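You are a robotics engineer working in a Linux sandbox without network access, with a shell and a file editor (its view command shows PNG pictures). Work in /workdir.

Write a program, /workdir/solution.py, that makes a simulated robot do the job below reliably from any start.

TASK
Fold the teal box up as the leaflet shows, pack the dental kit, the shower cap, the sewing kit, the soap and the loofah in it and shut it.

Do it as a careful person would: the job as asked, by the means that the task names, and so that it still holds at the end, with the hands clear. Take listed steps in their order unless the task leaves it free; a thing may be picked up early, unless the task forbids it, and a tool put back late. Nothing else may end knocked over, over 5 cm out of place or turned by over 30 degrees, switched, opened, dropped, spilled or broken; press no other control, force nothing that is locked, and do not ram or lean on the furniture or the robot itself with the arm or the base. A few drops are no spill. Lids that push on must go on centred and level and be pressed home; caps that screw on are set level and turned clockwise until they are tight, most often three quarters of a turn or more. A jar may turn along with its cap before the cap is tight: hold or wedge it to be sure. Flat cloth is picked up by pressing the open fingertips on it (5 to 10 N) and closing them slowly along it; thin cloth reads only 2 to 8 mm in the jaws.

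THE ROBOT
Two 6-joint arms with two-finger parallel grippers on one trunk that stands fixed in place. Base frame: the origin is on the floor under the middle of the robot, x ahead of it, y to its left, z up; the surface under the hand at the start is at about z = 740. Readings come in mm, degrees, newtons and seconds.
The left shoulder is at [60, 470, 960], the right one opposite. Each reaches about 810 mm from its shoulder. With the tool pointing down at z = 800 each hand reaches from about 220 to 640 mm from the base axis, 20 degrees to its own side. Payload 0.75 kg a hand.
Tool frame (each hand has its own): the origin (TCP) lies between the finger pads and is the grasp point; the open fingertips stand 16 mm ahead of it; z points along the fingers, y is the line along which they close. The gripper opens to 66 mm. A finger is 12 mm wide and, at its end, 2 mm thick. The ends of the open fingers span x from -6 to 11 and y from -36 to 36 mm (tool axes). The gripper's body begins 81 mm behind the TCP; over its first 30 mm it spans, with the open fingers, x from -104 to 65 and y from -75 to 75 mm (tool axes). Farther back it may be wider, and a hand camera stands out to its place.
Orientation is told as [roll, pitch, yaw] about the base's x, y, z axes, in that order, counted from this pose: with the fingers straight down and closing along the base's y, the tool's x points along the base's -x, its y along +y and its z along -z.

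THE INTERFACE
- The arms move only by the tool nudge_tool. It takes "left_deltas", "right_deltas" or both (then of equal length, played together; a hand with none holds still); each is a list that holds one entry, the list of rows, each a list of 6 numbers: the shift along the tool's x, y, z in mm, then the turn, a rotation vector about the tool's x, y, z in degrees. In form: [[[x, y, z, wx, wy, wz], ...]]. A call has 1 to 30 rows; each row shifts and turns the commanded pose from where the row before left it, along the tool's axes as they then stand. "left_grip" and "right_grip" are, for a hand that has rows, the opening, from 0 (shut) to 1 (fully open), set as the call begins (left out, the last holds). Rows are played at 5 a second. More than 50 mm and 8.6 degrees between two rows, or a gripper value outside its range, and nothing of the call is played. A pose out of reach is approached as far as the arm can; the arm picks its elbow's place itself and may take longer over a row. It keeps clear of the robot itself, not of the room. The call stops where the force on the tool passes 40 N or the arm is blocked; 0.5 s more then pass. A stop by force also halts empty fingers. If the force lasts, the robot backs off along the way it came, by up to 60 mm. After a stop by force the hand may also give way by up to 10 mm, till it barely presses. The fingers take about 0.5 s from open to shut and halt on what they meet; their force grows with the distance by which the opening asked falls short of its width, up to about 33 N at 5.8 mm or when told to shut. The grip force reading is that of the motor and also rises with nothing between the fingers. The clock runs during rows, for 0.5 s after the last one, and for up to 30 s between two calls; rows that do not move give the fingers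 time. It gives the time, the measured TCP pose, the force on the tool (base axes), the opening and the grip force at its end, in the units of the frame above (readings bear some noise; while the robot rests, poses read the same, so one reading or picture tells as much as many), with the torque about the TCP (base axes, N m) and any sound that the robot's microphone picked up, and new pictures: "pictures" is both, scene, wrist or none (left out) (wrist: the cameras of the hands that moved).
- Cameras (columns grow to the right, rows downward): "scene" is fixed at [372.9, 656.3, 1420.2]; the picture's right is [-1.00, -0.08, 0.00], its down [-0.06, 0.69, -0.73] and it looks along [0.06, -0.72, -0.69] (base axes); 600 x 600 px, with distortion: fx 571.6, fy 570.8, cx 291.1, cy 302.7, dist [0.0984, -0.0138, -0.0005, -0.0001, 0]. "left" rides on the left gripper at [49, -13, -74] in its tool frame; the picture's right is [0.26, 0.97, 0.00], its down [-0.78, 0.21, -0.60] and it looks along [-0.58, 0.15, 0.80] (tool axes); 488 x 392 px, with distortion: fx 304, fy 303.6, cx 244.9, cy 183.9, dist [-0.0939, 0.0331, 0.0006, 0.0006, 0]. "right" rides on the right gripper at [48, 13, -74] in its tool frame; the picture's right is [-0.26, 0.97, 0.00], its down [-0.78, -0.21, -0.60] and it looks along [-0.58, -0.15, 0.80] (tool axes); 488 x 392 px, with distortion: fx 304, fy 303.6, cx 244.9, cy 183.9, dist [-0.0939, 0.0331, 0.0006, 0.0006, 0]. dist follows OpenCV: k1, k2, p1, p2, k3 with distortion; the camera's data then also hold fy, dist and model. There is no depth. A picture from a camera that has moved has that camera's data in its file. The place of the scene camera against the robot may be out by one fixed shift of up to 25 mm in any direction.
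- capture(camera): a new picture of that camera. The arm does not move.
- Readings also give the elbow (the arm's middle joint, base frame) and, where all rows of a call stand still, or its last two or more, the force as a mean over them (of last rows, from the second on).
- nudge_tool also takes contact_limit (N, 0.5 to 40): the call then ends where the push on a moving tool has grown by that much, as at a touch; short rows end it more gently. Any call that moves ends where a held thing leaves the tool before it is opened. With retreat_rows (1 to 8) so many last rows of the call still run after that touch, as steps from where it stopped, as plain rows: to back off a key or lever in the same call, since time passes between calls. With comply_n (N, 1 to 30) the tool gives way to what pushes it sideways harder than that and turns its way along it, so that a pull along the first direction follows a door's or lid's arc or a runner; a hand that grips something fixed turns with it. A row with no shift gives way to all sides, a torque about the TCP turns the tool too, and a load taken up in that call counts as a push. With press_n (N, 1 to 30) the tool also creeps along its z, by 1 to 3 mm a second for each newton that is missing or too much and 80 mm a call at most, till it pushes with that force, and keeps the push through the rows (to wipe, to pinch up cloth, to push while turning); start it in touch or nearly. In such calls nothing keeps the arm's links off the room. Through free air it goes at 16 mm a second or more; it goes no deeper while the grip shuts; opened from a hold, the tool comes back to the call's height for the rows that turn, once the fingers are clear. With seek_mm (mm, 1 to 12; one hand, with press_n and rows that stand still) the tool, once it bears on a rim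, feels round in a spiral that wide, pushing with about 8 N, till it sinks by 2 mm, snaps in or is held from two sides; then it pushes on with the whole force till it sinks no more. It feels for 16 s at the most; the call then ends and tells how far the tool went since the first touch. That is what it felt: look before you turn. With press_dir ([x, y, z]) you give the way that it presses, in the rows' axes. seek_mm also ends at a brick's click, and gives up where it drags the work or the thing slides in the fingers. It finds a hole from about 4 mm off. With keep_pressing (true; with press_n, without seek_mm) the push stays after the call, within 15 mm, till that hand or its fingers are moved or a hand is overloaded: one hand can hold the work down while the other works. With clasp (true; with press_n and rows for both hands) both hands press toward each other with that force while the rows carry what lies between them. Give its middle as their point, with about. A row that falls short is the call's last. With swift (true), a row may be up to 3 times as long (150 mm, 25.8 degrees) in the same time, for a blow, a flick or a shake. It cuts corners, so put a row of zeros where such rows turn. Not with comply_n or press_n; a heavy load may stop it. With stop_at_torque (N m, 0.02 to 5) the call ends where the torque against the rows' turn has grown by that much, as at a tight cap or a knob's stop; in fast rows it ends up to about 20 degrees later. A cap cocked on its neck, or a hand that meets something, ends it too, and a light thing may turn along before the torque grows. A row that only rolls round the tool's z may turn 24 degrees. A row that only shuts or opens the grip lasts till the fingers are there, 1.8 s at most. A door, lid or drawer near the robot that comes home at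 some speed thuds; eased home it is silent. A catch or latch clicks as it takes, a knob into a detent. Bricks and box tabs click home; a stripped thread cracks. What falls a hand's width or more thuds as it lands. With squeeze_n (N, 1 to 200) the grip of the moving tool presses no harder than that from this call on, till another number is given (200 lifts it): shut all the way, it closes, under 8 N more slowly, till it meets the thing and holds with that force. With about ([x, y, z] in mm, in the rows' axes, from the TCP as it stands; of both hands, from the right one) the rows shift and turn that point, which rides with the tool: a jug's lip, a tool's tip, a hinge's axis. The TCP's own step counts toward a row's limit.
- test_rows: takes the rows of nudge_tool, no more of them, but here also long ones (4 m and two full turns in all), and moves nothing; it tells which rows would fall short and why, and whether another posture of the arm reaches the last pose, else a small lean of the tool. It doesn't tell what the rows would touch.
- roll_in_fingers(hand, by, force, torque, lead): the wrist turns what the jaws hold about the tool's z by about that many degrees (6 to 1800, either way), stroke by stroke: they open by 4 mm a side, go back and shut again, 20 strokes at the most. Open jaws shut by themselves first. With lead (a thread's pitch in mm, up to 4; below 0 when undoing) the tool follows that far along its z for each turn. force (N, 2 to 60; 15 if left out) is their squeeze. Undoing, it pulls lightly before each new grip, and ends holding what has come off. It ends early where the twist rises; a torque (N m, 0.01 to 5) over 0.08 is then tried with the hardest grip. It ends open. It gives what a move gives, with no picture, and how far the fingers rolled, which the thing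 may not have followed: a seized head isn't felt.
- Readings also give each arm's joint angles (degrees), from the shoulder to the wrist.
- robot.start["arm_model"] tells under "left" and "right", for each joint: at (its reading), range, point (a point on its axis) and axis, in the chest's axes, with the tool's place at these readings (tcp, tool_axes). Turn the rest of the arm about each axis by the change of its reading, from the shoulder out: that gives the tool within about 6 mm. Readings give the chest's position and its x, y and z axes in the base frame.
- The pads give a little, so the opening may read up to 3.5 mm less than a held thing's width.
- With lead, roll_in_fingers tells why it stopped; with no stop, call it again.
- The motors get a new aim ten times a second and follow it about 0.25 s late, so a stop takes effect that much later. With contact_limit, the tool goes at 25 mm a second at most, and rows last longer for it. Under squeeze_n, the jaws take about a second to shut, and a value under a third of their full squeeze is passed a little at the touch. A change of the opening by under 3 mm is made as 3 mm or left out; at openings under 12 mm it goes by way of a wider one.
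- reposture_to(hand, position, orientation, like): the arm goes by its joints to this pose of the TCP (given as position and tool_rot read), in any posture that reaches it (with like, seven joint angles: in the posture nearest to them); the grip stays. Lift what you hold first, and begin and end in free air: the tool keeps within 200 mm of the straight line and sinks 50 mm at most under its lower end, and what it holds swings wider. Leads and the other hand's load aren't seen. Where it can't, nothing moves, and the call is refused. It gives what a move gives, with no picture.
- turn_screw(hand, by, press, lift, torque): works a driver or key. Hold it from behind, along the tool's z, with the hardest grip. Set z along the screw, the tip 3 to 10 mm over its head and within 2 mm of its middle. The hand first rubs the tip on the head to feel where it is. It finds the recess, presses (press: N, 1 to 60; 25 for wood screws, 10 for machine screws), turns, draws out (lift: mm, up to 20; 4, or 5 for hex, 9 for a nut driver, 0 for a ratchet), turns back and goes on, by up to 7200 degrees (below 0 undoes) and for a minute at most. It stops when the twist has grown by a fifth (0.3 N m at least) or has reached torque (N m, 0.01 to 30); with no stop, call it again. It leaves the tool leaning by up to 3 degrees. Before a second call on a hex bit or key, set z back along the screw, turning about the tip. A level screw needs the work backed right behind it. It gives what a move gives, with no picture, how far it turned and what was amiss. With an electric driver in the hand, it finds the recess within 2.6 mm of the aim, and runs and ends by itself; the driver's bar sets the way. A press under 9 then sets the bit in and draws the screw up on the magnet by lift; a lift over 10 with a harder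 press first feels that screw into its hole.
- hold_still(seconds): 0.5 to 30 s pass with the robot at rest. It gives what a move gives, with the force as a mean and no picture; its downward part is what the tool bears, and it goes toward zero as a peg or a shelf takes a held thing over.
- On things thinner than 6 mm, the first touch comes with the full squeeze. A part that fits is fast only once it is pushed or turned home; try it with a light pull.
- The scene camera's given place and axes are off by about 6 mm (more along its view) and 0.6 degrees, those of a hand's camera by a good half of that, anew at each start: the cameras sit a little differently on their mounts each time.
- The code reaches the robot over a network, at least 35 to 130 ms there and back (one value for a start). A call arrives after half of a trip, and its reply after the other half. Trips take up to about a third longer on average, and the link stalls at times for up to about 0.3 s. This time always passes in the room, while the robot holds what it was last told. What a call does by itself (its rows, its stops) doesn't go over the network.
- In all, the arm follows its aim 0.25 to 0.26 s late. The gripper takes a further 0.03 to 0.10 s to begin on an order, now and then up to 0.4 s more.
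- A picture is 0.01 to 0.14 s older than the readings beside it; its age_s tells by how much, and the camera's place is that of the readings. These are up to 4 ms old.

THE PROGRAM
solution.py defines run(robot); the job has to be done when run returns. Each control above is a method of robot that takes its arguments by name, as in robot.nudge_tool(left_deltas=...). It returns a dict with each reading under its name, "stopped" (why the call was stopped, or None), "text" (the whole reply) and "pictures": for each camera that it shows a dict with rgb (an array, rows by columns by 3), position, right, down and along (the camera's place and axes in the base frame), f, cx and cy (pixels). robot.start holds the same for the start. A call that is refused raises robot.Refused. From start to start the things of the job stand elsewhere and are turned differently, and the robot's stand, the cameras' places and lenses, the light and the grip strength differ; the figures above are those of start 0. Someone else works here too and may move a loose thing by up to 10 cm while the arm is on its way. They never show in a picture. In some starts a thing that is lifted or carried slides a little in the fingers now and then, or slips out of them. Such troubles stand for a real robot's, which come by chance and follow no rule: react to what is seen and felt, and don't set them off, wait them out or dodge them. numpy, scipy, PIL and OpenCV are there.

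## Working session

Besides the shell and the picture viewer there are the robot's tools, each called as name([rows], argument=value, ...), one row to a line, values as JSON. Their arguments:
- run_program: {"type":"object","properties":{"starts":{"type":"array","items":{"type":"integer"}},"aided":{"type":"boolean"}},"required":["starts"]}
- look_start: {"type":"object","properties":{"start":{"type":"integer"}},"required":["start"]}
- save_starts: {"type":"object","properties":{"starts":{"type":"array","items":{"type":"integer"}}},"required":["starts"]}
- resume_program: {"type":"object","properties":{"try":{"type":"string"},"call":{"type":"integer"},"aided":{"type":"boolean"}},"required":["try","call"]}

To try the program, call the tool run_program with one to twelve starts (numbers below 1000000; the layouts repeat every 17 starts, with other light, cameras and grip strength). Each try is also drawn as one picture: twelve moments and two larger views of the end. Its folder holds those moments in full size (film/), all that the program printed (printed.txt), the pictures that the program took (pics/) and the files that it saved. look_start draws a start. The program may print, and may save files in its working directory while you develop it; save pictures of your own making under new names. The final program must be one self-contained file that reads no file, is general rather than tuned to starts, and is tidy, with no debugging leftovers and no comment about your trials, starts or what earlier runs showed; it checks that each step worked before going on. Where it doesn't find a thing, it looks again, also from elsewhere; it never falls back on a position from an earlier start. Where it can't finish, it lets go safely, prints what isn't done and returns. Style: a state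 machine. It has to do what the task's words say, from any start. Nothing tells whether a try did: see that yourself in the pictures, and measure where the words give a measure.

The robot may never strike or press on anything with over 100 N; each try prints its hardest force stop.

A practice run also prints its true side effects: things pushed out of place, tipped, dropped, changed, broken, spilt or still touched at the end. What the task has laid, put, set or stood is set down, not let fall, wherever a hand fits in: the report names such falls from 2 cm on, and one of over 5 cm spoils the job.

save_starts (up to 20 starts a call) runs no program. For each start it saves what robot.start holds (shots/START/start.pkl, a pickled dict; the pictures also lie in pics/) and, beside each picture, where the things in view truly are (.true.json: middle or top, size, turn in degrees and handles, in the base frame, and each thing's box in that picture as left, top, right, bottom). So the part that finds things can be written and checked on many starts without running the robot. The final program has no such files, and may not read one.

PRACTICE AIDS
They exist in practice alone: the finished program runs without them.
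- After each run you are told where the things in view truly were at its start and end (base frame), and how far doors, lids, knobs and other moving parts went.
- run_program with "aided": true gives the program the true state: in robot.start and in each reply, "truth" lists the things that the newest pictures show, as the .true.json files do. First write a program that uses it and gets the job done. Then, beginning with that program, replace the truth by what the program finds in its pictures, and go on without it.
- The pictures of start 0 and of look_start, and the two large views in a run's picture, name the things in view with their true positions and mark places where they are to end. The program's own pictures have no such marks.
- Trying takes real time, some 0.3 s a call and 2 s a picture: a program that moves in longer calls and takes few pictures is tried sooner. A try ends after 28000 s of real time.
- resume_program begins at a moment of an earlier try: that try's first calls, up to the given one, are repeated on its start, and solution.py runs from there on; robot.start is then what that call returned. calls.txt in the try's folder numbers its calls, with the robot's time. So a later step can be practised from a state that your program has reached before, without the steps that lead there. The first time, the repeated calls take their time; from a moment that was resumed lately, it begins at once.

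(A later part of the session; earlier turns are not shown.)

```bash
cd /workdir && cat src/p6_plan.py
```

```text
# ------------------------------------------------------------------ planning

SIDES = ['right', 'left']
EARS = [f'{side}_{end}_ear' for end in ('front', 'back') for side in SIDES]
TRAY = SIDES + EARS + ['front', 'top', 'inner']
LID_PARTS = ['right_wing', 'left_wing', 'flap']
STAGES = [SIDES, EARS, ['front'], ['inner'], ['tabs'], ['back'], LID_PARTS]
WALL_TOP = 54.1
ENOUGH, AMPLE = 12, 20

Stroke = namedtuple('Stroke', 'frame moves flip cost')
Plan = namedtuple('Plan', 'score margin hand stroke hold')


def poses_of(stroke):
    return stroke.frame @ np.array([M for m in stroke.moves for M in m.poses]) @ rot('z', stroke.flip)


def pressing(spots, tilts):
    """Poses in which the shut fingers stand on these spots, with the spot and the tilt of each."""
    turns = np.r_[grid([0], [0], range(0, 360, 90)), grid(range(0, 360, 45), tilts, range(0, 360, 90))]
    heading, tilt, spin = np.tile(turns, (len(spots), 1)).T
    spots = np.repeat(spots, len(turns), 0)
    return shift(*spots.T) @ shift(z=5 * sind(tilt)) @ rot('z', heading) @ rot('y', tilt) @ rot('z', spin) @ shift(z=TIP) @ DOWN, spots, tilt


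def snagging(poses):
    """Whether fingers in these poses lie so flat that their thin ends would catch in the card."""
    return abs(poses[..., 2, 1]) > .6


def slippery(poses):
    """Whether fingers that stand in these poses touch with their smooth flank instead of their pads."""
    return poses[..., 2, 0] < -.4


def places_of(rows):
    """The frames of footprints at rows of x, y and yaw."""
    return shift(rows[..., 0], rows[..., 1], TABLE) @ rot('z', rows[..., 2])


def tipping(state, tilt):
    """The states of the box while it is rocked about its back crease to this tilt."""
    return [BOX.state(state, tilt=t) for t in np.linspace(state[4], tilt, int(np.ceil(abs(tilt - state[4]) / 4)) + 1)]


def wall_grips(state):
    """Poses that pinch a standing wall of the box, in the frame of its base, each with a cost."""
    walls = [(side, 0, state[BOX.index(side)]) for side in SIDES if state[BOX.index(side)] > 65]
    if state[BOX.index('top')] > 80:
        walls.append(('front', -3.4, 90))
    level = BOX.state(unplaced(state), tilt=0)
    return [(BOX.crease(level, wall) @ rot('y', 90 - angle) @ pad(u, v, 30, roll=roll, point=MID) @ rot('z', flip),
             abs(v) / 25 + abs(roll) / 10 + 5 * (wall == 'front'))
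            for wall, u, angle in walls for v, roll, flip in grid((-45, 0, 45), range(-45, 46, 15), (0, 180))]


class Step:
    """One fold of the box in this state: the strokes that make it, and where the other hand may hold the box down.

    All is given in the frame of the box's footprint.
    """

    def __init__(self, name, state):
        self.name = name
        self.before = BOX.state(unplaced(state), tilt=state[BOX.index('back')] * (name in LID_PARTS + ['back']))
        self.strokes, self.spots, self.press, self.tilts = [], None, 0, (20, 35, 50)
        self.swept, self.failures, self.clearance = [], [], 3
        kind = ('side' if name in SIDES else 'ear' if name in EARS else 'lid_part' if name in LID_PARTS else name)
        self.after = BOX.state(self.before, **getattr(self, 'design_' + kind)())
        self.states = [self.before, *self.swept, self.after]
        self.keys = np.array([P[np.linspace(0, len(P) - 1, 14).round().astype(int)] for P in map(poses_of, self.strokes)])
        self.cost = np.array([[s.cost] for s in self.strokes], float)
        self.pair = 99 + 0 * self.cost
        if self.press:
            self.choose_holds()

    def angle(self, part):
        return self.before[BOX.index(part)]

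    def achieved(self, state, lenient):
        """Whether the box in this state shows the fold."""
        def angle(*parts):
            return sum(state[BOX.index(part)] for part in parts)

        if self.name in ('inner', 'tabs'):
            return angle('front') > 78 and angle('top', 'inner') > 160
        if self.name == 'shut':
            return angle('back', 'lid') > 174 and angle('flap') > 80
        least = {'front': 12, 'back': 24, 'flap': 40}.get(self.name, 85.5 if self.name in SIDES and not lenient else 80)
        return angle(self.name) > least and (self.name != 'front' or angle('top', 'inner') > 48)

    def add(self, frame, moves, cost=0):
        self.strokes += [Stroke(frame, moves, flip, cost) for flip in (0, 180)]

    def sweep(self, part, passed, failed):
        self.swept += [BOX.state(self.before, **{part: a}) for a in passed]
        self.failures += [BOX.state(self.before, **{part: a}) for a in failed]

    def design_side(self):
        crease = BOX.crease(self.before, self.name)
        for v, s, lean in itertools.product((-58, 0, 58), (1, -1), (7, 22)):
            self.add(crease @ shift(y=v - 6 * s), bend(51.5, 42, self.angle(self.name), 166, 15, s, lean), abs(v) / 30 + lean / 5)
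        self.spots, self.press = grid(range(-60, 61, 30), (-110, -60, -30, 0, 30, 60, 110), [3]), 22
        self.sweep(self.name, (45, 125, 165), range(0, 80, 12))
        return {self.name: 88, self.name + '_front_ear': -36, self.name + '_back_ear': -36}

    def design_ear(self):
        x, y = BOX.hinges[BOX.names.index(self.name)][:2, 3]
        turn = np.sign(x * y)
        for tilt in (0, 12):
            self.add(shift(x, y) @ rot('z', 0 if x > 0 else 180), twist_ear(self.angle(self.name), turn, tilt), tilt / 6)
        self.spots, self.press = grid((-75, -35, 0, 35, 75), (-178, -155, -115, -55, -20, 20, 55, 115, 160, 200), [3]), 15
        self.sweep(self.name, (30, 160), range(-40, 60, 15))
        return {self.name: 90}

    def design_front(self):
        for v, s in itertools.product((-12, 0, 12), (1, -1)):
            moves = raise_front(self.angle('front'), self.angle('top') + self.angle('inner'), s)
            self.add(BOX.crease(self.before, 'front') @ shift(y=v - 6 * s), moves, abs(v) / 8)
        self.spots, self.press = grid(range(-60, 61, 20), (0, 20, 40, 55), [3]), 20
        self.swept = [BOX.state(self.before, front=60, top=45, inner=20)]
        self.failures = [BOX.state(self.before, front=f, top=t, inner=t) for f in (0, 25) for t in (0, 12, 25, 40) if f + t < 65]
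        return dict(front=29, top=45, inner=20)

    def design_inner(self):
        for v, roll in itertools.product((-10, 0, 10), (-12, 0, 12)):
            self.add(BOX.crease(self.before, 'front') @ shift(y=v), roll_over(self.angle('front'), roll), abs(v) / 6 + abs(roll) / 4)
        self.spots, self.press = grid(range(-60, 61, 20), (15, 35, 55), [3]), 20
        self.swept = [BOX.state(self.before, front=88, top=45, inner=20)]
        self.failures = [BOX.state(self.before, front=f, top=t, inner=t) for f in (20, 45, 65, 80) for t in (33, 52, 70)]
        return dict(front=90, top=82, inner=97)

    def design_tabs(self):
        for v, roll in itertools.product((-20, 0, 20), (-20, 0, 20)):
            self.add(BOX.crease(self.before, 'front') @ shift(y=v), press_home(v, roll), abs(v) / 10 + abs(roll) / 4)
        self.failures = [BOX.state(self.before, front=f, top=50, inner=55) for f in (45, 60, 80)]
        return dict(front=90, top=90, inner=90)

    def design_back(self):
        def tipped(*angles):
            return [BOX.state(self.before, back=a, tilt=a) for a in angles]

        crease = BOX.crease(tipped(0)[0], 'back')
        for v, lean, roll in itertools.product((-35, 0, 35), (15, 40), (-25, 0, 25)):
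            self.add(crease @ shift(y=v), tip_up(max(0, self.angle('back')), lean, roll), abs(v) / 20 + abs(roll) / 8 + lean / 20)
        self.spots, self.press, self.tilts = grid((-18, 0, 18), (108, 116), [3]), 20, (35, 50)
        self.swept, self.failures = tipped(25, 70, 92), tipped(0, 12, 24, 48) + [BOX.state(self.before, back=45, tilt=0)]
        return dict(back=36, tilt=36)

    def design_lid_part(self):
        self.before[BOX.index('lid')] = 0
        top, offsets = (105, (-45, 0, 45)) if self.name == 'flap' else (172, (-20, 0, 20))
        for v, s, lean in itertools.product(offsets, (1, -1), (7, 22)):
            self.add(BOX.crease(self.before, self.name) @ shift(y=v), bend(43.3, 32, self.angle(self.name), top, 9, s, lean), abs(v) / 30 + lean / 5)
        self.spots, self.press = grid(range(-60, 61, 30), (195, 220, 250, 275) + (110, 160) * (self.name != 'flap'), [3]), 20
        self.sweep(self.name, (45, 90, top), range(0, int(at_rest(top)) - 10, 12))
        return {self.name: at_rest(top)}

    def design_shut(self):
        for v, roll in itertools.product((-45, -15, 15, 45), (-24, -12, 0, 12, 24)):
            moves = shut_lid(self.angle('back'), self.angle('lid'), roll)
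            self.add(BOX.crease(self.before, 'back') @ shift(y=v), moves, abs(v) / 30 + abs(roll) / 5)
        self.spots, self.press, self.tilts, self.clearance = grid(range(-45, 46, 15), [-82.5], [WALL_TOP]), 16, (50, 62), 6
        self.swept = [BOX.state(self.before, back=90, lid=a, flap=f) for a, f in ((0, 58), (30, 58), (56, 58), (66, 90), (80, 90))]
        self.failures = [BOX.state(self.before, back=b, lid=a, flap=90 if a + b > 160 else 58) for b in (47, 70, 88) for a in range(0, 85, 10)]
        if self.angle('back') + self.angle('lid') > 160:
            self.before[BOX.index('flap')] = 90
        return dict(back=90, lid=90, flap=90, right_wing=92, left_wing=92)

    def within_reach(self, places):
        """A quick test of places for the box: whether the wrists could be near enough to the shoulders."""
        def near(hand, poses):
            wrists = poses[..., :3, 3] - HAND * poses[..., :3, 2]
            shoulders = np.einsum('nji,nj->ni', places[:, :3, :3], SHOULDER[hand] - places[:, :3, 3])
            return np.any([(norm(shoulders[:, None] - w) < 592).all(1) for w in wrists], 0)

        return np.any([near(hand, self.keys) & (near(other, self.holds[::3, None]) if self.press else True) for hand, other in OTHER.items()], 0)

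    def choose_holds(self):
        """Keeps the poses of the holding hand that are clear of the card and of the working hand."""
        holds, spots, tilt = pressing(self.spots, self.tilts)
        balls = hand_balls(0)
        card = [block for s in self.states[:-1] for block in BOX.blocks(s)]
        clear = gap(placed(balls[balls[:, 2] < 0], holds), card + [(shift(z=-500), TABLE_TOP[1])]) >= self.clearance
        clear &= ~snagging(holds)
        holds, spots, tilt = holds[clear], spots[clear], tilt[clear]
        hull, radii = placed(HULL, holds)
        pair = np.array([np.min([apart(placed(HULL, M), (hull, radii)) for M in keys[::2]], 0) for keys in self.keys])
        offside = np.array([abs(apply(inv(s.frame), spots)[:, 1]) for s in self.strokes]) * (self.name not in EARS)
        pair[offside > (62 if self.name == 'shut' else 90)] = -99
        used = pair.max(0) >= ENOUGH
        self.holds, self.spots, self.pair = holds[used], spots[used], pair[:, used]
        self.cost = self.cost + (tilt / 7 + offside / 8 + 10 * slippery(holds))[:, used]


class Chart:
    """The places to which the box in this state can slide, as rows of x, y and yaw, with the ways there."""

    def __init__(self, room, state):
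        self.room, self.state, self.walled = room, state, bool(wall_grips(state))
        here = state[[0, 1, 3]]
        cells = grid(range(-30, 31), range(-45, 46), range(-30, 31) if self.walled else [0])
        rows = here + cells * [16, 16, 6]
        reached = np.min([norm(rows[:, :2] - at[:2]) for at in SHOULDER.values()], 0) < 760
        cells = cells[reached & (rows[:, 0] > min(230, here[0] - 1)) & (abs(rows[:, 1] - 60) < max(330, abs(here[1] - 60) + 1)) | ~cells.any(1)]
        cells = cells[np.argsort(norm(cells), kind='stable')]
        clear = room.fits(state, places_of(here + cells * [16, 16, 6]))
        free = clear >= min(6, clear[0] - 2)
        self.rows = here + cells[free] * [16, 16, 6]
        i, j = cKDTree(cells[free]).query_pairs(1.8, output_type='ndarray').T
        lengths = norm((self.rows[i] - self.rows[j]) * [1, 1, 2]) * (1 + 6 / np.clip(clear[free][j], 2, 30))
        graph = csr_matrix((lengths, (i, j)), shape=(len(self.rows),) * 2)
        self.far, self.before = csgraph.dijkstra(graph, False, 0, return_predecessors=True)

    def way(self, k):
        """The states of the box along a smooth way to a place."""
        way = [k]
        while way[-1]:
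            way.append(self.before[way[-1]])
        way = self.rows[way[::-1]]
        for _ in range(30 * (len(way) > 2)):
            smooth = (way[:-2] + way[1:-1] + way[2:]) / 3
            ok = self.room.fits(self.state, places_of(smooth)) >= np.minimum(self.room.fits(self.state, places_of(way[1:-1])), 16)
            way[1:-1][ok] = smooth[ok]
        return [BOX.state(self.state, x=x, y=y, yaw=yaw) for x, y, yaw in way]


class Room:
    """The table with what stands on it; tells where the box may lie and how the hands can work on it."""

    def __init__(self, desk, leaflet, offsets):
        self.desk, self.board, self.offsets = stand(desk), [], offsets
        behind = walls(self.desk, {0: DESK[0] - 10, 90: DESK[1] - 10, -90: DESK[1] - 10})
        self.fixtures = leaflet_blocks(stand(leaflet), 10) + [wall for wall in behind if gap((np.array([*SHOULDER.values()]), 600), [wall]) < 0]

    def inside(self, points):
        """How far points lie within the table's edges."""
        return (DESK - abs(apply(inv(self.desk), points)[..., :2])).min(-1)

    def fits(self, state, places):
        """The room (mm) around the box in this state when its footprint is at these places."""
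        if len(places) > 2000:
            return np.concatenate([self.fits(state, part) for part in np.array_split(places, len(places) // 1000)])
        rim = BOX.rim_points(BOX.frames(unplaced(state)))[::7]
        raised = rim[rim[:, 2] > 12]
        room = gap((apply(places, rim), 0), self.fixtures + self.board + [COLUMN])
        if len(raised):
            room = np.minimum(room, gap((apply(places, raised), 0), [DECK]))
        middle = (0, 200 if state[4] > 20 else 0, 0)
        return np.minimum(room, self.inside(apply(places, [middle])[..., 0, :]) - 50)

    def free(self, hand, poses, opening=OPEN, board=True):
        """The room left to a hand at work, which keeps off the board too unless it works there."""
        room = reach(hand, poses, self.offsets[hand])
        near = room > 0
        balls = arm_balls(hand, poses[near], hand_balls(opening))
        room[near] = np.minimum(room[near], gap(balls, self.fixtures + self.board * board) + 4)
        return room

    def plan(self, step, place, least=ENOUGH, thorough=True):
        """The best way to do a step with the box at this place, if there is one."""
        keys, plans = place @ step.keys, []
        tips = apply(keys, [MID])[..., 0, :]
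        footed = np.where(tips[..., 2] < TABLE + 12, self.inside(tips) - 10, 99).min(1)
        for hand, other in OTHER.items():
            margin = np.minimum(np.minimum(self.free(hand, keys).min(1) * unbroken(hand, keys), footed)[:, None], step.pair)
            if step.press:
                margin[:, (margin.max(0) < least) | (self.inside(apply(place, step.spots)) < 25)] = -99
                used = margin.max(0) >= least
                margin[:, used] = np.minimum(margin[:, used], self.free(other, place @ step.holds[used], 0))
            score = np.where(margin < least, -np.inf, np.minimum(margin, 28) - step.cost)
            for k in np.argsort(-score, axis=None)[:30 if thorough else 1]:
                i, j = np.unravel_index(k, score.shape)
                if score[i, j] == -np.inf:
                    break
                hold, m = step.holds[j] if step.press else None, min(margin[i, j], 28)
                if step.press and thorough:
                    m = min(m, apart(arm_balls(hand, keys[i]), arm_balls(other, place @ hold)).min())
                if m >= least:
                    plans.append(Plan(m - step.cost[i, j], m, hand, step.strokes[i], hold))
        return max(plans, key=lambda p: p.score, default=None)

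    def roomy(self, states, chart):
        """The numbers of the places on a chart where these states of the box fit, shuffled, each with a value."""
        places = places_of(chart.rows)
        clear = np.where(np.isfinite(chart.far), 30., 0)
        for s in states:
            ok = clear >= ENOUGH
            clear[ok] = np.minimum(clear[ok], self.fits(s, places[ok]))
        fitting = np.random.default_rng(0).permutation(np.flatnonzero(clear >= ENOUGH))
        return fitting, (clear / 3 - chart.far / 35)[fitting]

    def workplaces(self, step, chart):
        """Values and numbers of places on a chart where a step can be done."""
        places, rated = places_of(chart.rows), []
        fitting, values = self.roomy(step.states[::-1], chart)
        near = step.within_reach(places[fitting])
        for k, value in zip(fitting[near][:2000], values[near]):
            plan = len(rated) < 120 and self.plan(step, places[k], AMPLE - 4, False)
            if plan:
                rated.append((value + 2 * plan.score, k))
        return [(value, k) for value, k in sorted(rated, reverse=True)[:60] if self.plan(step, places[k], AMPLE - 4)]

    def ranked(self, rated, steps, chart):
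        """The numbers of rated places, the best first: those where as many of these steps as may be can follow."""
        def worth(value, k):
            plans = (self.suits(step, places_of(chart.rows[k]), AMPLE - 4, False) for step in steps)
            return value + sum(6 + plan.score / 3 for plan in itertools.takewhile(bool, plans))

        return [k for _, k in sorted(rated, key=lambda pair: -worth(*pair))]

    def suits(self, step, place, least=ENOUGH, thorough=True):
        """Like plan, where the box also has room for the step."""
        if min(self.fits(s, place[None])[0] for s in step.states) >= least - 8:
            return self.plan(step, place, least, thorough)

    def best_hand(self, paths, costs, opening, board=True):
        """The hand and the number of the path that it can follow best, if there is any."""
        margins = np.array([self.free(hand, paths, opening, board).min(1) * unbroken(hand, paths) for hand in HANDS])
        score = np.where(margins >= ENOUGH, np.minimum(margins, 28) - costs, -np.inf)
        h, k = np.unravel_index(score.argmax(), score.shape)
        return (HANDS[h], k) if score[h, k] > -np.inf else None

    def legs(self, states):
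        """Hands with their paths that pinch a wall and take the box through these states, and the state after each."""
        grips, costs = map(np.array, zip(*wall_grips(states[0])))
        paths = np.array([BOX.frames(s)[0] for s in states]) @ grips[:, None]
        legs, first = [], 0
        while first < len(states) - 1:
            margins = np.array([self.free(hand, paths[:, first:], 36) for hand in HANDS])
            jumps = np.array([abs(np.diff(ik(hand, paths[:, first:]), axis=1)).max(-1) > 60 for hand in HANDS])
            margins = np.minimum.accumulate(np.where(np.insert(jumps, 0, False, -1), 0, margins), -1)
            steady = [s[4] in (states[0][4], states[-1][4]) for s in states[first:]]
            ends = np.flatnonzero((margins >= ENOUGH + 2).any((0, 1)) & steady)
            if not ends.any() or len(legs) == 4:
                return None
            h, k = np.unravel_index(np.argmax(np.minimum(margins[..., ends[-1]], 28) - costs - 99 * (margins[..., ends[-1]] < ENOUGH)), margins.shape[:2])
            legs.append((HANDS[h], paths[k, first:first + ends[-1] + 1], states[first + ends[-1]]))
            first += ends[-1]
        return legs

    def slide(self, spots, way, blocks, gripping):
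        """A hand and its path that set the shut fingers on one of the spots, clear of the blocks, and take them along a way."""
        poses, spots, tilt = pressing(spots, (15, 30, 42, 52))
        clear = np.min([gap(placed(hand_balls(0), shift(z=z) @ poses), blocks) for z in (0, 15, 30)], 0)
        usable = (clear > 3) & (gap(placed(hand_balls(0)[1:7], poses), [TABLE_TOP]) > 0) & ~((slippery(poses) | snagging(poses)) & gripping)
        cost = tilt / 6 + norm(spots - spots.mean(0)) / 25 - np.minimum(clear, 18)
        paths = shift(*way.T) @ poses[usable, None]
        best = usable.any() and self.best_hand(paths[:, ::max(1, len(way) // 4)], cost[usable], 0, False)
        return (best[0], paths[best[1]]) if best else None

    def shove(self, board, heading, distance, blocks):
        """A hand and its path that push the board by its edge, in line with its middle."""
        slant = abs(np.array([cosd(heading - board[3]), sind(heading - board[3])]))
        k = np.argmax(slant / BOARD.size[:2])
        if slant[k] < cosd(29):
            return None
        way = np.array([cosd(heading), sind(heading), 0])
        spot = board[:3] - way * (BOARD.size[k] / 2 + 16) / slant[k]
        return self.slide(spot[None], np.linspace(0, distance + 11 / slant[k], 9)[:, None] * way, blocks + BOARD.blocks(board), False)
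```

```bash
cd /workdir && head -290 src/p8_job.py
```

```text
# ------------------------------------------------------------------ the job

CARD_SQUEEZE, ITEM_SQUEEZE = 200, 10
GRIPPED = {'pinched': 8, 'gripped': 14}
SWERVES = sorted(range(-45, 46, 5), key=abs)
TRIES = 5
OWN_SPACE = 620


class Job:
    """A state machine: each state does one thing, checks it and returns the next state."""

    def __init__(self, robot):
        self.hands, self.sight = Hands(robot), Sight()
        self.room = self.box = self.board = self.board_home = None
        self.items, self.done, self.tries = {}, set(), {}
        self.step = self.plan = None
        self.state = self.survey

    def run(self):
        while self.state:
            try:
                self.state = self.state()
            except Failed as trouble:
                self.state = self.recover(trouble)

    def attempt(self, what, most=TRIES):
        self.tries[what] = self.tries.get(what, 0) + 1
        if self.tries[what] > most:
            raise Hopeless(what + ' keeps failing')

    # -------------------------------------------------------------- knowing what is where

    def item_blocks(self, but=None):
        return [block for name, item in self.items.items() if name != but for block in item.shape.blocks(item.state)]

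    def blocks(self, but=None):
        """All that a travelling hand has to keep clear of."""
        return self.room.fixtures + BOARD.blocks(self.board) + BOX.blocks(self.box) + self.item_blocks(but)

    def refresh_room(self):
        loose = [block for item in self.items.values() if item.state[2] < TABLE + 1 for block in item.shape.blocks(item.state)]
        self.room.board = [(stand(self.board) @ shift(z=15), np.array([90., 120, 15]))] + loose

    def floor_at(self, point):
        """The height of what a thing at this point lies on."""
        for shape, state in ((BOARD, self.board), (BOX, self.box)):
            if (abs(apply(inv(stand(state)), point)[:2]) < shape.outlines[0].max(0)).all():
                return TABLE + shape.thick
        return TABLE

    def tour(self, target, blocks, been, distances=(330, 420)):
        """Pictures of a point from hand poses unlike those in been."""
        goals = {}
        for h in HANDS[::-1]:
            poses = self.hands.outlooks(h, target, distances)
            poses = poses[self.hands.room(h, poses, blocks, goals.get(OTHER[h])) > 35]
            if len(poses):
                q = ik(h, poses) * [1, 1, 1, 1, 1, .5]
                novelty = np.min([norm(q - p) for p in been[h]], 0) if been.setdefault(h, []) else 0
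                k = np.argmax(novelty - 2 * self.hands.effort(h, poses))
                goals[h] = poses[k]
                been[h].append(q[k])
            else:
                goals[h] = self.hands.rest(h, blocks)
        self.hands.travel(goals, blocks, dict.fromkeys(goals, OPEN))
        return self.hands.capture(*goals)

    def bends(self, state):
        return bends(state, TRAY * ('tabs' in self.done))

    def watch_box(self, views, rivals=()):
        """Follows the box into these views; rivals are other shapes that it may have taken."""
        def likeliest(*places):
            states = [np.r_[place[:4], form[4:]] for form in (self.box, *rivals) for place in places]
            return states[np.argmax(self.sight.agreement(BOX, views, states) + 15 * (np.arange(len(states)) < len(places)))]

        state = likeliest(self.box)
        for _ in range(1 + bool(rivals)):
            state = likeliest(self.sight.follow(BOX, views, state, 130, 30, self.bends(state))[0], state)
        moved = self.box
        self.place_box(self.sight.fit(BOX, views, state, BOX.modes(x=3, y=3, yaw=1) + self.bends(state), (12, 8, 5, 3, 3))[0])
        return norm((self.box - moved)[[0, 1, 3]] * [1, 1, 3])

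    def place_box(self, state):
        """Notes a new state of the box; what is packed goes along."""
        for name in self.done & set(ITEMS):
            self.items[name] = Item(ITEMS[name], carried(self.items[name].state, self.box, state))
        self.box = state

    def look_at_box(self, point=(0, 0, 0), rivals=()):
        """Looks at a point in the frame of the box with all cameras; gives the views."""
        lids = [BOX.blocks(np.r_[self.box[:4], form[4:]], set(BOX.names) - {'lid', 'flap'}) for form in rivals if form[BOX.index('lid')] > 5]
        views = self.tour(apply(stand(self.box), point), sum(lids, self.blocks()), {}) + self.hands.capture('scene')
        self.watch_box(views, rivals)
        return views

    def watch_item(self, name, views, radius):
        """Follows an item into these views; tells whether it was seen."""
        shape, state = self.items[name]
        yaw, period = state[3], 90 if np.ptp(shape.size[:2]) < 5 else 180
        for radius in (radius, 10):
            state, _, points = self.sight.follow(shape, views, state, radius, 90)
            state[2:4] = self.floor_at(state[:3]), yaw + (state[3] - yaw + period / 2) % period - period / 2
        if points >= 14:
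            self.items[name] = Item(shape, state)
        return points >= 14

    def look_at_board(self, expected):
        """Follows the board, which has gone where most of the items on it have gone."""
        views = self.tour(np.r_[expected, TABLE], self.blocks(), {}) + self.hands.capture('scene')
        guesses = []
        for name, (_, old) in list(self.items.items()):
            if old[2] > TABLE + 7 and self.watch_item(name, views, 160):
                guesses.append(carried(self.board, old, self.items[name].state))
        guess = np.median(guesses, 0) if guesses else self.sight.follow(BOARD, views, np.r_[expected, self.board[2:]], 60, 20)[0]
        self.board = self.sight.fit(BOARD, views, guess, BOARD.modes(x=5, y=5, yaw=3), (12, 8, 5, 3))[0]
        for name in self.unpacked():
            self.watch_item(name, views, 10)
        self.refresh_room()

    # -------------------------------------------------------------- states

    def survey(self):
        """Finds leaflet, blank, board and items, and calibrates arms and cameras on the blank's outline."""
        self.attempt('the survey', 3)
        hands, sight = self.hands, self.sight
        views = hands.capture(*HANDS, 'scene') if self.tries['the survey'] > 1 else hands.views
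        leaflet = sight.find_leaflet(views, np.array([650, 50, TABLE, -90]), 560, 90)[0]
        box = sight.find(BOX, views, BOX.state(x=380, y=50), 330, 180, 22)[0]
        unknown = walls(np.eye(4), dict.fromkeys(range(-90, 91, 30), OWN_SPACE))
        blocks = leaflet_blocks(stand(leaflet), 40) + [(shift(z=TABLE), np.array([2000, 2000, 50]))] + unknown
        been = {}
        for y in (0, -200, 50, -330, -100):
            views = views + self.tour(apply(stand(box), (0, y, 0)), blocks, been, (260, 340, 420))
        views = [v for v in views if v.camera != 'scene'] + hands.capture('scene')
        box = sight.find(BOX, views, box, 130, 30, 14)[0]
        box, _, points = sight.fit(BOX, views, box, BOX.modes(x=30, y=30, yaw=5), (40, 30, 20, 14, 10, 7, 5, 3, 3), True)
        if points < 300:
            raise Failed('the blank is not clearly seen')
        for h, arm in hands.arm.items():
            arm.offsets = sight.errors[h][6:]
            arm.aim, arm.last = arm.pose(), arm.q
        leaflet = sight.find_leaflet(views, leaflet, 45, 10)[0]
        kit = sight.find(ITEMS['dental kit'], views, BOARD.state(x=450, y=-50, z=TABLE + BOARD.thick), 500, 90, 14)[0]
        views += self.tour(kit[:3], blocks, been)
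        self.box, self.board, self.items = box, BOARD.state(kit, z=TABLE), {name: Item(shape, kit) for name, shape in ITEMS.items()}
        for radius in (260, 10):
            unseen = [name for name in ITEMS if not self.watch_item(name, views, radius)]
            if unseen:
                raise Failed('not found: ' + ', '.join(unseen))
            x, y = np.mean([item.state[:2] for item in self.items.values()], 0)
            self.board = sight.follow(BOARD, views, BOARD.state(self.board, x=x, y=y), 60, 90)[0]
        desk = sight.find_desk(views, np.r_[apply(stand(leaflet), (0, -130, 0)), leaflet[3] + 90])
        self.room = Room(desk, leaflet, {h: arm.offsets for h, arm in hands.arm.items()})
        self.refresh_room()
        return self.choose

    def choose(self):
        """Decides what comes next."""
        stages = [[name for name in stage if name not in self.done] for stage in STAGES]
        self.queue = [stage for stage in stages if stage] + [['shut']]
        if len(self.queue) > 1:
            return self.prepare
        if self.box[4]:
            return self.set_out
        if self.board_home is not None and (self.unpacked() or 'shut' in self.done):
            return self.put_board_back
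        if self.unpacked():
            return self.pack
        return self.finish if 'shut' in self.done else self.prepare

    def unpacked(self):
        return [name for name in ITEMS if name not in self.done]

    def prepare(self):
        """Looks for a fold of the present stage that can be made where the box lies."""
        for name in self.queue[0]:
            self.step = Step(name, self.box)
            self.plan = abs(self.step.before[4] - self.box[4]) < 15 and self.room.suits(self.step, stand(self.box))
            if self.plan:
                return self.fold
        return self.move_box

    def move_box(self):
        """Takes the box to a place where the next folds can be made."""
        self.attempt('moving the box for ' + self.queue[0][0], 7)
        steps, state = [], self.box
        for name in sum(self.queue, [])[:4]:
            steps.append(Step(name, state))
            state = steps[-1].after
        tilt = steps[0].before[4]
        later = list(itertools.takewhile(lambda step: bool(step.before[4]) == bool(tilt), steps[1:]))
        chart = Chart(self.room, BOX.state(self.box, tilt=max(tilt, self.box[4])))
        if self.bring_box(chart, self.room.ranked(self.room.workplaces(steps[0], chart), later, chart), tilt):
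            return self.choose
        if self.board_home is None:
            return self.make_room
        raise Hopeless('no place for the fold ' + steps[0].name)

    def set_out(self):
        """Lays the box down where the items can be brought to it and, if it may be, where it can be shut."""
        self.attempt('moving the box for packing', 7)
        chart, shut = Chart(self.room, self.box), Step('shut', self.box)
        if self.board_home is not None:
            self.room.board += BOARD.blocks(self.board_home)
        fitting, values = (a[:4000] for a in self.room.roomy([shut.before], chart))
        for name, weight in zip(self.unpacked(), (120, 30, 30, 30, 30)):
            values = values + weight * self.ease(name, places_of(chart.rows[fitting]))
        goals = self.room.ranked(sorted(zip(values, fitting), reverse=True)[:250], [shut], chart)
        self.refresh_room()
        if not self.bring_box(chart, goals, 0):
            raise Hopeless('no place for packing')
        return self.choose

    def bring_box(self, chart, goals, tilt):
        """Takes the box to the first of the goals that it can be brought to; tells whether there was one."""
        for way in map(chart.way, goals[:40]):
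            if chart.walled:
                legs = self.room.legs(tipping(self.box, way[0][4])[:-1] + way + tipping(way[-1], tilt)[1:])
            else:
                spots = apply(stand(self.box), grid(range(-60, 61, 30), range(-60, 61, 30), [3]))
                leg = self.room.slide(spots, (np.array(way) - way[0])[:, :3], self.room.board, True)
                legs = leg and len(way) > 1 and [(*leg, way[-1])]
            for hand, path, state in legs or []:
                self.pinch_along(hand, path) if chart.walled else self.slide_along(hand, path, 14, 5)
                self.place_box(state)
                self.look_at_box((0, 130 * bool(state[4]), 0), [BOX.state(state, tilt=t) for t in (0, state[BOX.index('back')])])
            if legs:
                return True
        return False

    def make_room(self):
        """Pushes the board away from the box, in a way that can be undone."""
        self.look_at_board(self.board[:2])
        away = self.board[:2] - self.box[:2]
        for distance, turn in itertools.product((120, 100, 80, 60, 40), SWERVES):
            heading = atand(away[1], away[0]) + turn
            there = shift(distance * cosd(heading), distance * sind(heading))
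            goal = np.r_[apply(there, self.board[:3]), self.board[3:]]
            if (self.room.inside(goal[:3]) > 70 and gap((BOARD.rim_points(BOARD.frames(goal)), 0), self.room.fixtures) > 20
                    and self.room.shove(self.board, heading, distance, self.item_blocks() + BOX.blocks(self.box))
                    and self.room.shove(goal, heading + 180, distance, [(there @ M, half) for M, half in self.item_blocks()])):
                self.board_home = self.board.copy()
                self.push_board(goal[:2], 20)
                return self.choose
        raise Hopeless('no room can be made')

    def put_board_back(self):
        self.look_at_board(self.board[:2])
        self.push_board(self.board_home[:2], 15)
        if norm(self.board[:2] - self.board_home[:2]) > 40:
            print('The board is not back in its place.')
        self.board_home = None
        return self.choose

    def push_board(self, goal, tolerance):
        """Pushes the board as near to a goal as it can be brought."""
        for _ in range(4):
            x, y = goal - self.board[:2]
            blocks = self.item_blocks() + BOX.blocks(self.box)
            ways = (self.room.shove(self.board, atand(y, x) + turn, np.hypot(x, y) * cosd(turn), blocks) for turn in SWERVES)
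            way = np.hypot(x, y) > tolerance and next(filter(None, ways), None)
            if not way:
                return
            self.slide_along(*way, 3, 3)
            self.look_at_board(goal)

    def fold(self):
        """Makes the planned fold, with the other hand holding the box down."""
        step, plan, hands = self.step, self.plan, self.hands
        self.attempt('getting to ' + step.name, 3 * TRIES)
        worker, holder = plan.hand, OTHER[plan.hand]
        goals = {worker: stand(self.box) @ poses_of(plan.stroke)[0]}
        if step.press:
            goals[holder] = stand(self.box) @ shift(z=30) @ plan.hold
        self.approach(goals, {worker: plan.stroke.moves[0].grip, holder: 0}, stand(self.box) @ poses_of(plan.stroke))
        if self.watch_box(hands.capture(*goals, 'scene')) > 12:
            return self.prepare
        self.attempt('the fold ' + step.name)
        if step.press:
            hands.go(holder, stand(self.box) @ shift(z=8) @ plan.hold, stand(self.box) @ plan.hold, mm=8)
            hands.stay(holder, 3, load=(0, 0, -step.press, *MID))
        place = stand(self.sight.fit(BOX, hands.capture(worker), self.box, BOX.modes(x=2, y=2, yaw=.6) + self.bends(self.box), (10, 6, 4, 3))[0])
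        after = step.after
        try:
            reached = self.perform(worker, plan.stroke, place, step.press)
            if reached:
                after = BOX.state(after, **{step.name: at_rest(reached)})
        except Failed as trouble:
```

```bash
cd /workdir && tail -n +291 src/p8_job.py; cat devjob.py
```

```text
            print(step.name + ':', trouble)
            self.withdraw(worker)
            after = step.before
        if step.press:
            self.let_go(holder)
        self.box = np.r_[self.box[:4], after[4:]]
        self.look_at_box(plan.stroke.frame[:3, 3], [step.after, step.before] + step.failures)
        if step.achieved(self.box, self.tries['the fold ' + step.name] > 2) and (step.name != 'tabs' or hands.clicks or self.tries['the fold tabs'] > 2):
            self.done.add(step.name)
            if step.name == 'tabs':
                self.box = BOX.state(self.box, **dict.fromkeys(TRAY, 90))
        elif step.name == 'tabs':
            self.done.discard('inner')
        return self.choose

    def pack(self):
        """Takes an item to the box, or to a place from which that can be done; the long one goes first."""
        names = [name for name in self.unpacked() if is_long(ITEMS[name])]
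        names = names or sorted(self.unpacked(), key=lambda name: self.ease(name, stand(self.box)[None])[0])
        name = next(filter(self.find_transfer, names), None)
        if not name:
            return self.set_out
        self.attempt('packing the ' + name, 8)
        self.seek(name)
        way = self.find_transfer(name)
        if way and self.pick(name, way):
            self.put(name, way)
            self.seek(name)
            if in_box(self.items[name], self.box):
                self.done.add(name)
        return self.choose

    def ease(self, name, places):
        """For each place of the box, the share of its slots to which an item can be taken directly."""
        home = np.eye(4) if self.board_home is None else stand(self.board_home) @ inv(stand(self.board))
        shape, state = self.items[name]
        return slot_share(self.room, shape, home @ stand(state), [(home @ M, half) for M, half in self.item_blocks(name)],
                          BOX.state(unplaced(self.box), tilt=0), places)

    def find_transfer(self, name):
        item, others = self.items[name], self.item_blocks(name)
        return transfer(self.room, item, BOX.blocks(self.box, ['base']) + others, *berths(item, self.box, others), self.stopovers(name))

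    def pick(self, name, way):
        """Lifts an item; tells whether it was still where it had been seen."""
        hands, hand, arm = self.hands, way.hand, self.hands.arm[way.hand]
        shape, state = self.items[name]
        wide = min(OPEN, way.width + PICK_PLAY)
        self.approach({hand: shift(z=60) @ stand(state) @ way.grip}, {hand: wide}, (way.goal @ way.grip)[None])
        if not self.watch_item(name, hands.capture(hand), 120) or norm((self.items[name].state - state)[[0, 1, 3]]) > 10:
            return False
        pose = stand(self.items[name].state) @ way.grip
        hands.go(hand, shift(z=28) @ pose, mm=9)
        arm.trim()
        hands.go(hand, pose, mm=8)
        if arm.error()[2] > 6:
            raise Failed('a finger stands on the ' + name)
        hands.stay(hand, 6, grip=0, squeeze_n=ITEM_SQUEEZE)
        if abs(arm.width - way.width + 2) > 7:
            raise Failed('the ' + name + ' is not between the jaws')
        arm.opening = way.width
        points = apply(inv(way.grip), outline_points(shape)[::2])
        hands.cargo[hand] = np.c_[points, np.full(len(points), 10)]
        hands.go(hand, shift(z=45) @ pose, mm=12)
        return True

    def put(self, name, way):
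        """Carries the held item to its goal and sets it down."""
        hands, hand = self.hands, way.hand
        pose = way.goal @ way.grip
        hands.travel({hand: shift(z=70) @ pose}, self.blocks(name))
        hands.go(hand, shift(z=28) @ pose, mm=9)
        hands.arm[hand].trim()
        hands.go(hand, shift(z=-1) @ pose, mm=6)
        self.items[name] = Item(self.items[name].shape, np.r_[way.goal[:3, 3], atand(way.goal[1, 0], way.goal[0, 0]), 0])
        hands.stay(hand, 3, grip=way.width + PUT_PLAY)
        hands.cargo[hand] = np.zeros((0, 4))
        hands.go(hand, shift(z=20) @ pose, shift(z=75) @ pose, mm=15)

    def seek(self, name):
        """Looks for an item where it was last, then from other places and ever farther round."""
        been = {}
        for radius in (120, 200, 400, 600):
            last = self.items[name].state[:3]
            target = last if radius < 300 else (last + self.box[:3]) / 2
            views = self.tour(target, self.blocks(), been) + self.hands.capture('scene')
            self.watch_box(views)
            if self.watch_item(name, views, radius):
                return self.refresh_room()
        raise Hopeless('the ' + name + ' is not to be seen')

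    def stopovers(self, name):
        """Free places for an item on the table and on the board."""
        outline = outline_points(self.items[name].shape)
        table = places_of(grid(range(240, 600, 35), range(-400, 500, 35), range(0, 180, 30)))
        table = table[(gap((apply(table, outline), 0), self.blocks(name) + [DECK]) > 25) & (self.room.inside(apply(table, outline)).min(1) > 5)]
        board = places_of(grid(range(-60, 61, 20), range(-90, 91, 30), range(0, 180, 30)))
        board = stand(self.board) @ shift(z=BOARD.thick - TABLE) @ board[(abs(apply(board, outline)[..., :2]) < BOARD.size[:2] / 2 + 8).all((1, 2))]
        return np.r_[table, board[gap((apply(board, outline), 0), self.item_blocks(name) + BOX.blocks(self.box)) > 12]]

    def finish(self):
        self.hands.travel({h: self.hands.rest(h, self.blocks()) for h in HANDS}, self.blocks())
        print('The box is folded, packed and shut.')

    def recover(self, trouble):
        """Gets the hands clear after a failure, and looks again."""
        print('Trouble:', trouble)
        self.tries['recovering'] = self.tries.get('recovering', 0) + 1
        for hand in sorted(HANDS, key=lambda h: -self.hands.arm[h].pose()[2, 3]):
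            self.withdraw(hand)
        if isinstance(trouble, Hopeless) or self.tries['recovering'] > 20:
            print('Not done:', ', '.join(name for name in sum(STAGES, []) + list(ITEMS) + ['shut'] if name not in self.done))
            return None
        return self.review if self.room else self.survey

    def review(self):
        self.look_at_box()
        return self.choose

    # -------------------------------------------------------------- handiwork

    def approach(self, goals, grips, work):
        """Takes hands to their goals; a hand without one gets out of the way of the other's work."""
        for hand, other in OTHER.items():
            if other not in goals:
                poses = np.r_[work, [goals[hand]]]
                if apart(arm_balls(hand, poses), arm_balls(other, self.hands.arm[other].aim)).min() < 90:
                    goals = {**goals, other: self.hands.rest(other, self.blocks())}
        self.hands.travel(goals, self.blocks(), {h: grips[h] for h in grips if h in goals})

    def perform(self, hand, stroke, place, press):
        """Plays a stroke while the other hand presses and pushes back; gives the angle that it gauged."""
        hands, other = self.hands, OTHER[hand]
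        arm, frame, flip = hands.arm[hand], place @ stroke.frame, rot('z', stroke.flip)
        hold, goal, bias, reached = hands.arm[other].aim, arm.aim, arm.bias.copy(), None
        share, clicks = .45 if slippery(hold) else .8, hands.clicks
        for m in stroke.moves:
            force, point = frame[:3, :3] @ m.force, apply(flip, m.point)
            goals = [frame @ M @ flip for M in m.poses] or [goal]
            goal = goals[-1]
            for _ in range(3):
                if press:
                    press = max(press - max(hands.arm[other].force - 29, 0), 4)
                path = [arm.aim]
                for M in goals:
                    path += line(path[-1], M, m.mm, 8 if m.mm > 20 else 4, m.rows)
                paths, loads = {hand: path[1:]}, {hand: (*force, *point)}
                if press:
                    paths[other], loads[other] = [hold] * len(paths[hand]), (*-share * force[:2], -press, *MID)
                try:
                    hands.move(paths, loads, {hand: m.grip}, squeeze_n=CARD_SQUEEZE if m.grip == 0 else None)
                    if m.duty != 'click' or hands.clicks > clicks:
                        break
                except Blocked as stop:
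                    if 'left the tool' in str(stop) or other + ' hand' in str(stop):
                        goals, press = [goal], press and press - 4 * ('force' in str(stop))
                    elif m.force[2] < -8:
                        break
                    else:
                        raise
            u, _, w = apply(inv(frame) @ arm.pose(), point)
            off = (apply(arm.pose(), point) - apply(goal, point)) @ frame[:3, :3]
            if m.duty == 'feel':
                if abs(off[2]) > 6:
                    raise Failed('the table is not where it should be')
                frame = frame @ shift(z=off[2])
            elif m.duty == 'aim':
                arm.trim()
                bias = arm.bias.copy()
            elif m.duty == 'edge' and off[0] < -4:
                raise Failed('the finger has missed the edge')
            elif m.duty in ('squeeze', 'sunk') and (off[0] > 12 or hands.arm[other].error()[2] < -8):
                raise Failed('the box has slipped from under the fingers')
            elif m.duty == 'squeeze':
                arm.trim()
            elif m.duty == 'sunk' and off[2] > 8:
                raise Failed('the flap stands on the wall')
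            elif m.duty == 'stay low':
                arm.bias[2] -= max(0, off[2] - .5)
            elif m.duty == 'rise':
                arm.bias = bias
            elif m.duty in GRIPPED and not .8 < arm.width < GRIPPED[m.duty]:
                raise Failed('the card is not between the jaws')
            elif m.duty == 'gauge':
                reached = atand(w - 1.5, u) % 360 + 2
            elif m.duty == 'release':
                self.let_go(other)
                press = 0
        return reached

    def let_go(self, hand):
        """Lifts a hand that presses on something."""
        arm = self.hands.arm[hand]
        if apply(arm.aim, MID)[2] < TABLE + WALL_TOP + 15:
            self.hands.stay(hand, 2, load=NO_LOAD)
            back = shift(z=-45 * (apply(arm.aim, MID)[2] > TABLE + WALL_TOP - 15))
            self.hands.go(hand, shift(z=8) @ arm.aim, shift(z=8) @ arm.aim @ back, shift(z=65) @ arm.aim @ back, mm=20, least=0)

    def withdraw(self, hand):
        """Opens a hand a little and lifts it clear, whatever it was doing."""
        arm = self.hands.arm[hand]
        try:
            self.hands.go(hand, arm.pose(), least=3, load=NO_LOAD, grip=min(OPEN, arm.width + 14))
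            self.hands.cargo[hand] = np.zeros((0, 4))
            rise = np.clip(TABLE + 130 - arm.aim[2, 3], 20, 110)
            ways = grid((0, -.4, .4), (0, -.4, .4), (1, .6))[:, None] * np.linspace(0, rise, 6)[1:, None]
            paths = shift(*np.moveaxis(ways, -1, 0)) @ arm.aim
            room = self.hands.room(hand, paths, [], self.hands.arm[OTHER[hand]].pose(), 0).min(1)
            self.hands.go(hand, paths[np.argmax(np.minimum(room, 4)), -1], mm=15)
            self.hands.settle(hand)
        except Blocked as stop:
            print('The', hand, 'hand is held up:', stop)

    def pinch_along(self, hand, path):
        """Pinches a wall of the box at the first pose, takes it along the others and lets go."""
        hands = self.hands
        self.approach({hand: path[0] @ shift(z=-55)}, {hand: 36}, path)
        before = stand(self.box)
        if self.watch_box(hands.capture(hand, 'scene')) > 12:
            raise Failed('the box has moved')
        hands.go(hand, stand(self.box) @ inv(before) @ path[0], mm=12)
        hands.stay(hand, 3, grip=0, squeeze_n=CARD_SQUEEZE)
        if not .8 < hands.arm[hand].width < 12:
            raise Failed('the wall is not between the jaws')
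        hands.go(hand, *shift(z=2) @ path[1:], path[-1], mm=20, deg=5)
        hands.stay(hand, 2, grip=30)
        hands.go(hand, path[-1] @ shift(z=-60))

    def slide_along(self, hand, path, press, push):
        """Sets the shut fingers down at the first pose, and takes them along the others with these forces."""
        hands, arm = self.hands, self.hands.arm[hand]
        way = (path[-1] - path[0])[:3, 3] / norm((path[-1] - path[0])[:3, 3])
        self.approach({hand: shift(z=55) @ path[0]}, {hand: 0}, path)
        hands.go(hand, shift(z=30) @ path[0], mm=9)
        arm.trim()
        hands.go(hand, path[0], mm=7)
        hands.stay(hand, 3, load=(0, 0, -press, *MID))
        if arm.error()[2] > 5:
            raise Failed('the fingers stand on something')
        hands.go(hand, path[1], mm=6, load=(*push * way[:2], -press, *MID))
        hands.go(hand, *path[1:], mm=10)
        arm.bias = np.zeros(3)
        hands.go(hand, arm.pose(), least=3, load=(0, 0, -press, *MID))
        self.let_go(hand)


def run(robot):
    Job(robot).run()
"""Development wrapper round the job: logs truth against estimates, saves and resumes."""
import sys, time, pickle, json, os, traceback
import prog, rec
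from prog import *
CFG = json.load(open('/workdir/cfg.json'))
NAMES = {'front': 'front wall', 'top': 'wall top', 'inner': 'inner wall', 'back': 'back wall', 'right': 'right side', 'left': 'left side'}
def short(n): return ''.join(w[0] for w in n.split('_')) if '_' in n else n[:2] if n != 'left' and n != 'right' else n[0].upper()
def tname(n, truth):
    k = NAMES.get(n, n.replace('_', ' '))
    return k if k in truth else next((t for t in truth if t.endswith(k.split()[-1]) and t.startswith(k.split()[0]) or t == 'lid ' + k), k)
class Stop(Exception): pass
class Dev(Job):
    def __init__(s, r):
        s.r = r; s.troubles = 0
        if r.start.get('time', 1) > 0:
            d = min((pickle.load(open('/workdir/runs/%s.pkl' % f, 'rb')) for f in CFG['resume']), key=lambda d: sum(norm(np.subtract(t['centre'], d['truth'].get(n, t)['centre'])) for n, t in r.now.items() if 'centre' in t)); r.calls = d.pop('calls'); r.truth = d.pop('truth'); s.__dict__.update(d)
            s.hands.robot = r; s.state = getattr(s, CFG.get('state', 'choose')); s.tries = {}
            s.items = {n: Item(ITEMS[n], st) for n, st in s.items.items()}
            exec(CFG.get('patch', ''))
        else: super().__init__(r)
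        move = s.hands.move
        def logged(paths, loads={}, grips={}, **o):
            try: return move(paths, loads, grips, **o)
            except Blocked as b: print('      STOP', b); raise
            finally: s.show(paths)
        s.hands.move = logged
    def angles(s, now=True):
        T = s.r.now if now else s.r.truth
        return ' '.join('%s=%.0f' % (short(n), T[tname(n, T)]['now']) for n in BOX.names[1:] if abs(T.get(tname(n, T), {}).get('now', 0)) > 1.5)
    def show(s, paths):
        F = stand(s.box) if s.box is not None else np.eye(4); out = []
        if getattr(s, 'frame', None) is not None: F = F @ s.frame
        for h in paths:
            a = s.hands.arm[h]; R = s.hands.readings
            out.append('%s%s e%s F%s g%.0f' % (h[0].upper(), np.round(apply(inv(F) @ a.pose(), MID)).astype(int), np.round(a.error() @ F[:3, :3]).astype(int), np.round(np.array(R[h + '_wrist_force']) @ F[:3, :3]).astype(int), a.width))
        b = s.r.now.get('teal box'); heard = [l for l in s.hands.readings['text'].split('\n') if 'heard' in l]
        print('     ', s.r.calls, ' '.join(' '.join(out).split()).replace('[ ', '['), b and '%d,%d,%d/%d/%d' % (*b['centre'], b['yaw'], b['tilt']), s.angles(), *heard)
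    def watch_box(s, views, rivals=()):
        s.r.seen.append((s.r.calls, len(views), s.box.copy(), list(rivals))); d = super().watch_box(views, rivals); b = s.r.truth.get('teal box'); T = s.r.truth
        if b: print('   see', s.r.calls, 'box', s.box[[0, 1, 3, 4]], 'err', s.box[:2] - b['centre'][:2], '%.1f' % wrap(s.box[3] - b['yaw']), 'tilt', b['tilt'], 'moved %.0f' % d,
                    ' '.join('%s=%.0f/%.0f' % (short(n), s.box[BOX.index(n)], t) for n in BOX.names[1:] for t in [T.get(tname(n, T), {}).get('now', 0)] if max(abs(t), abs(s.box[BOX.index(n)])) > 2.5))
        return d
    def watch_item(s, name, views, radius):
        ok = super().watch_item(name, views, radius); t = s.r.truth.get(name); st = s.items[name].state
        print('   see', s.r.calls, name, ok, st[:4], t and ('err', st[:2] - t['centre'][:2], round((st[3] - t['yaw'] + 90) % 180 - 90, 1), t['centre'][2], t['tilt']))
        return ok
    def look_at_board(s, expected):
        super().look_at_board(expected); t = s.r.truth.get('sundries board')
        print('   see', s.r.calls, 'board', s.board[:4], t and ('err', s.board[:2] - t['centre'][:2], round((s.board[3] - t['yaw'] + 90) % 180 - 90, 1)))
    def perform(s, hand, stroke, place, press):
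        s.frame = stroke.frame
        try: return super().perform(hand, stroke, place, press)
        finally: s.frame = None
    def save(s):
        d = {k: v for k, v in s.__dict__.items() if k not in ('r', 'state', 'step', 'plan', 'troubles')}
        h = s.hands; keep = h.robot, h.__dict__.pop('move'), h.views, h.readings; h.robot, h.views, h.readings = None, [], dict(h.readings, pictures={})
        d.update(calls=s.r.calls, truth=s.r.truth, items={n: i.state for n, i in s.items.items()})
        pickle.dump(d, open('job%d.pkl' % s.r.calls, 'wb')); h.robot, h.move, h.views, h.readings = keep
    def run(s):
        t0 = time.time()
        while s.state:
            n = s.state.__name__
            if n in ('choose', 'pack'): s.save()
            if n not in ('choose', 'prepare'):
                p = s.plan if n == 'fold' else None
                print('==', s.r.calls, 't%.0f' % s.hands.readings['time'], 'real%.0f' % (time.time() - t0), n, *((s.step.name, p.hand, 'margin %.0f' % p.margin) if p else ()))
            if set(CFG.get('until', ['never'])) <= s.done or time.time() - t0 > CFG.get('real', 1e9): break
            try: s.state = s.state()
            except Failed as trouble:
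                s.troubles += 1; s.state = s.recover(trouble)
            if s.troubles > CFG.get('troubles', 99) or max(v for k, v in [*s.tries.items(), ('fold', 0)] if 'fold' in k) > CFG.get('folds', 99): break
        print('== end', s.r.calls, 't%.0f' % s.hands.readings['time'], 'real%.0f' % (time.time() - t0), sorted(s.done))
def run(robot):
    r = rec.Rec(robot); out = sys.stdout; sys.stdout = open('out.txt', 'w', buffering=1)
    try: Dev(r).run()
    except Exception: traceback.print_exc(file=sys.stdout)
    finally: r.dump(); sys.stdout = out
```

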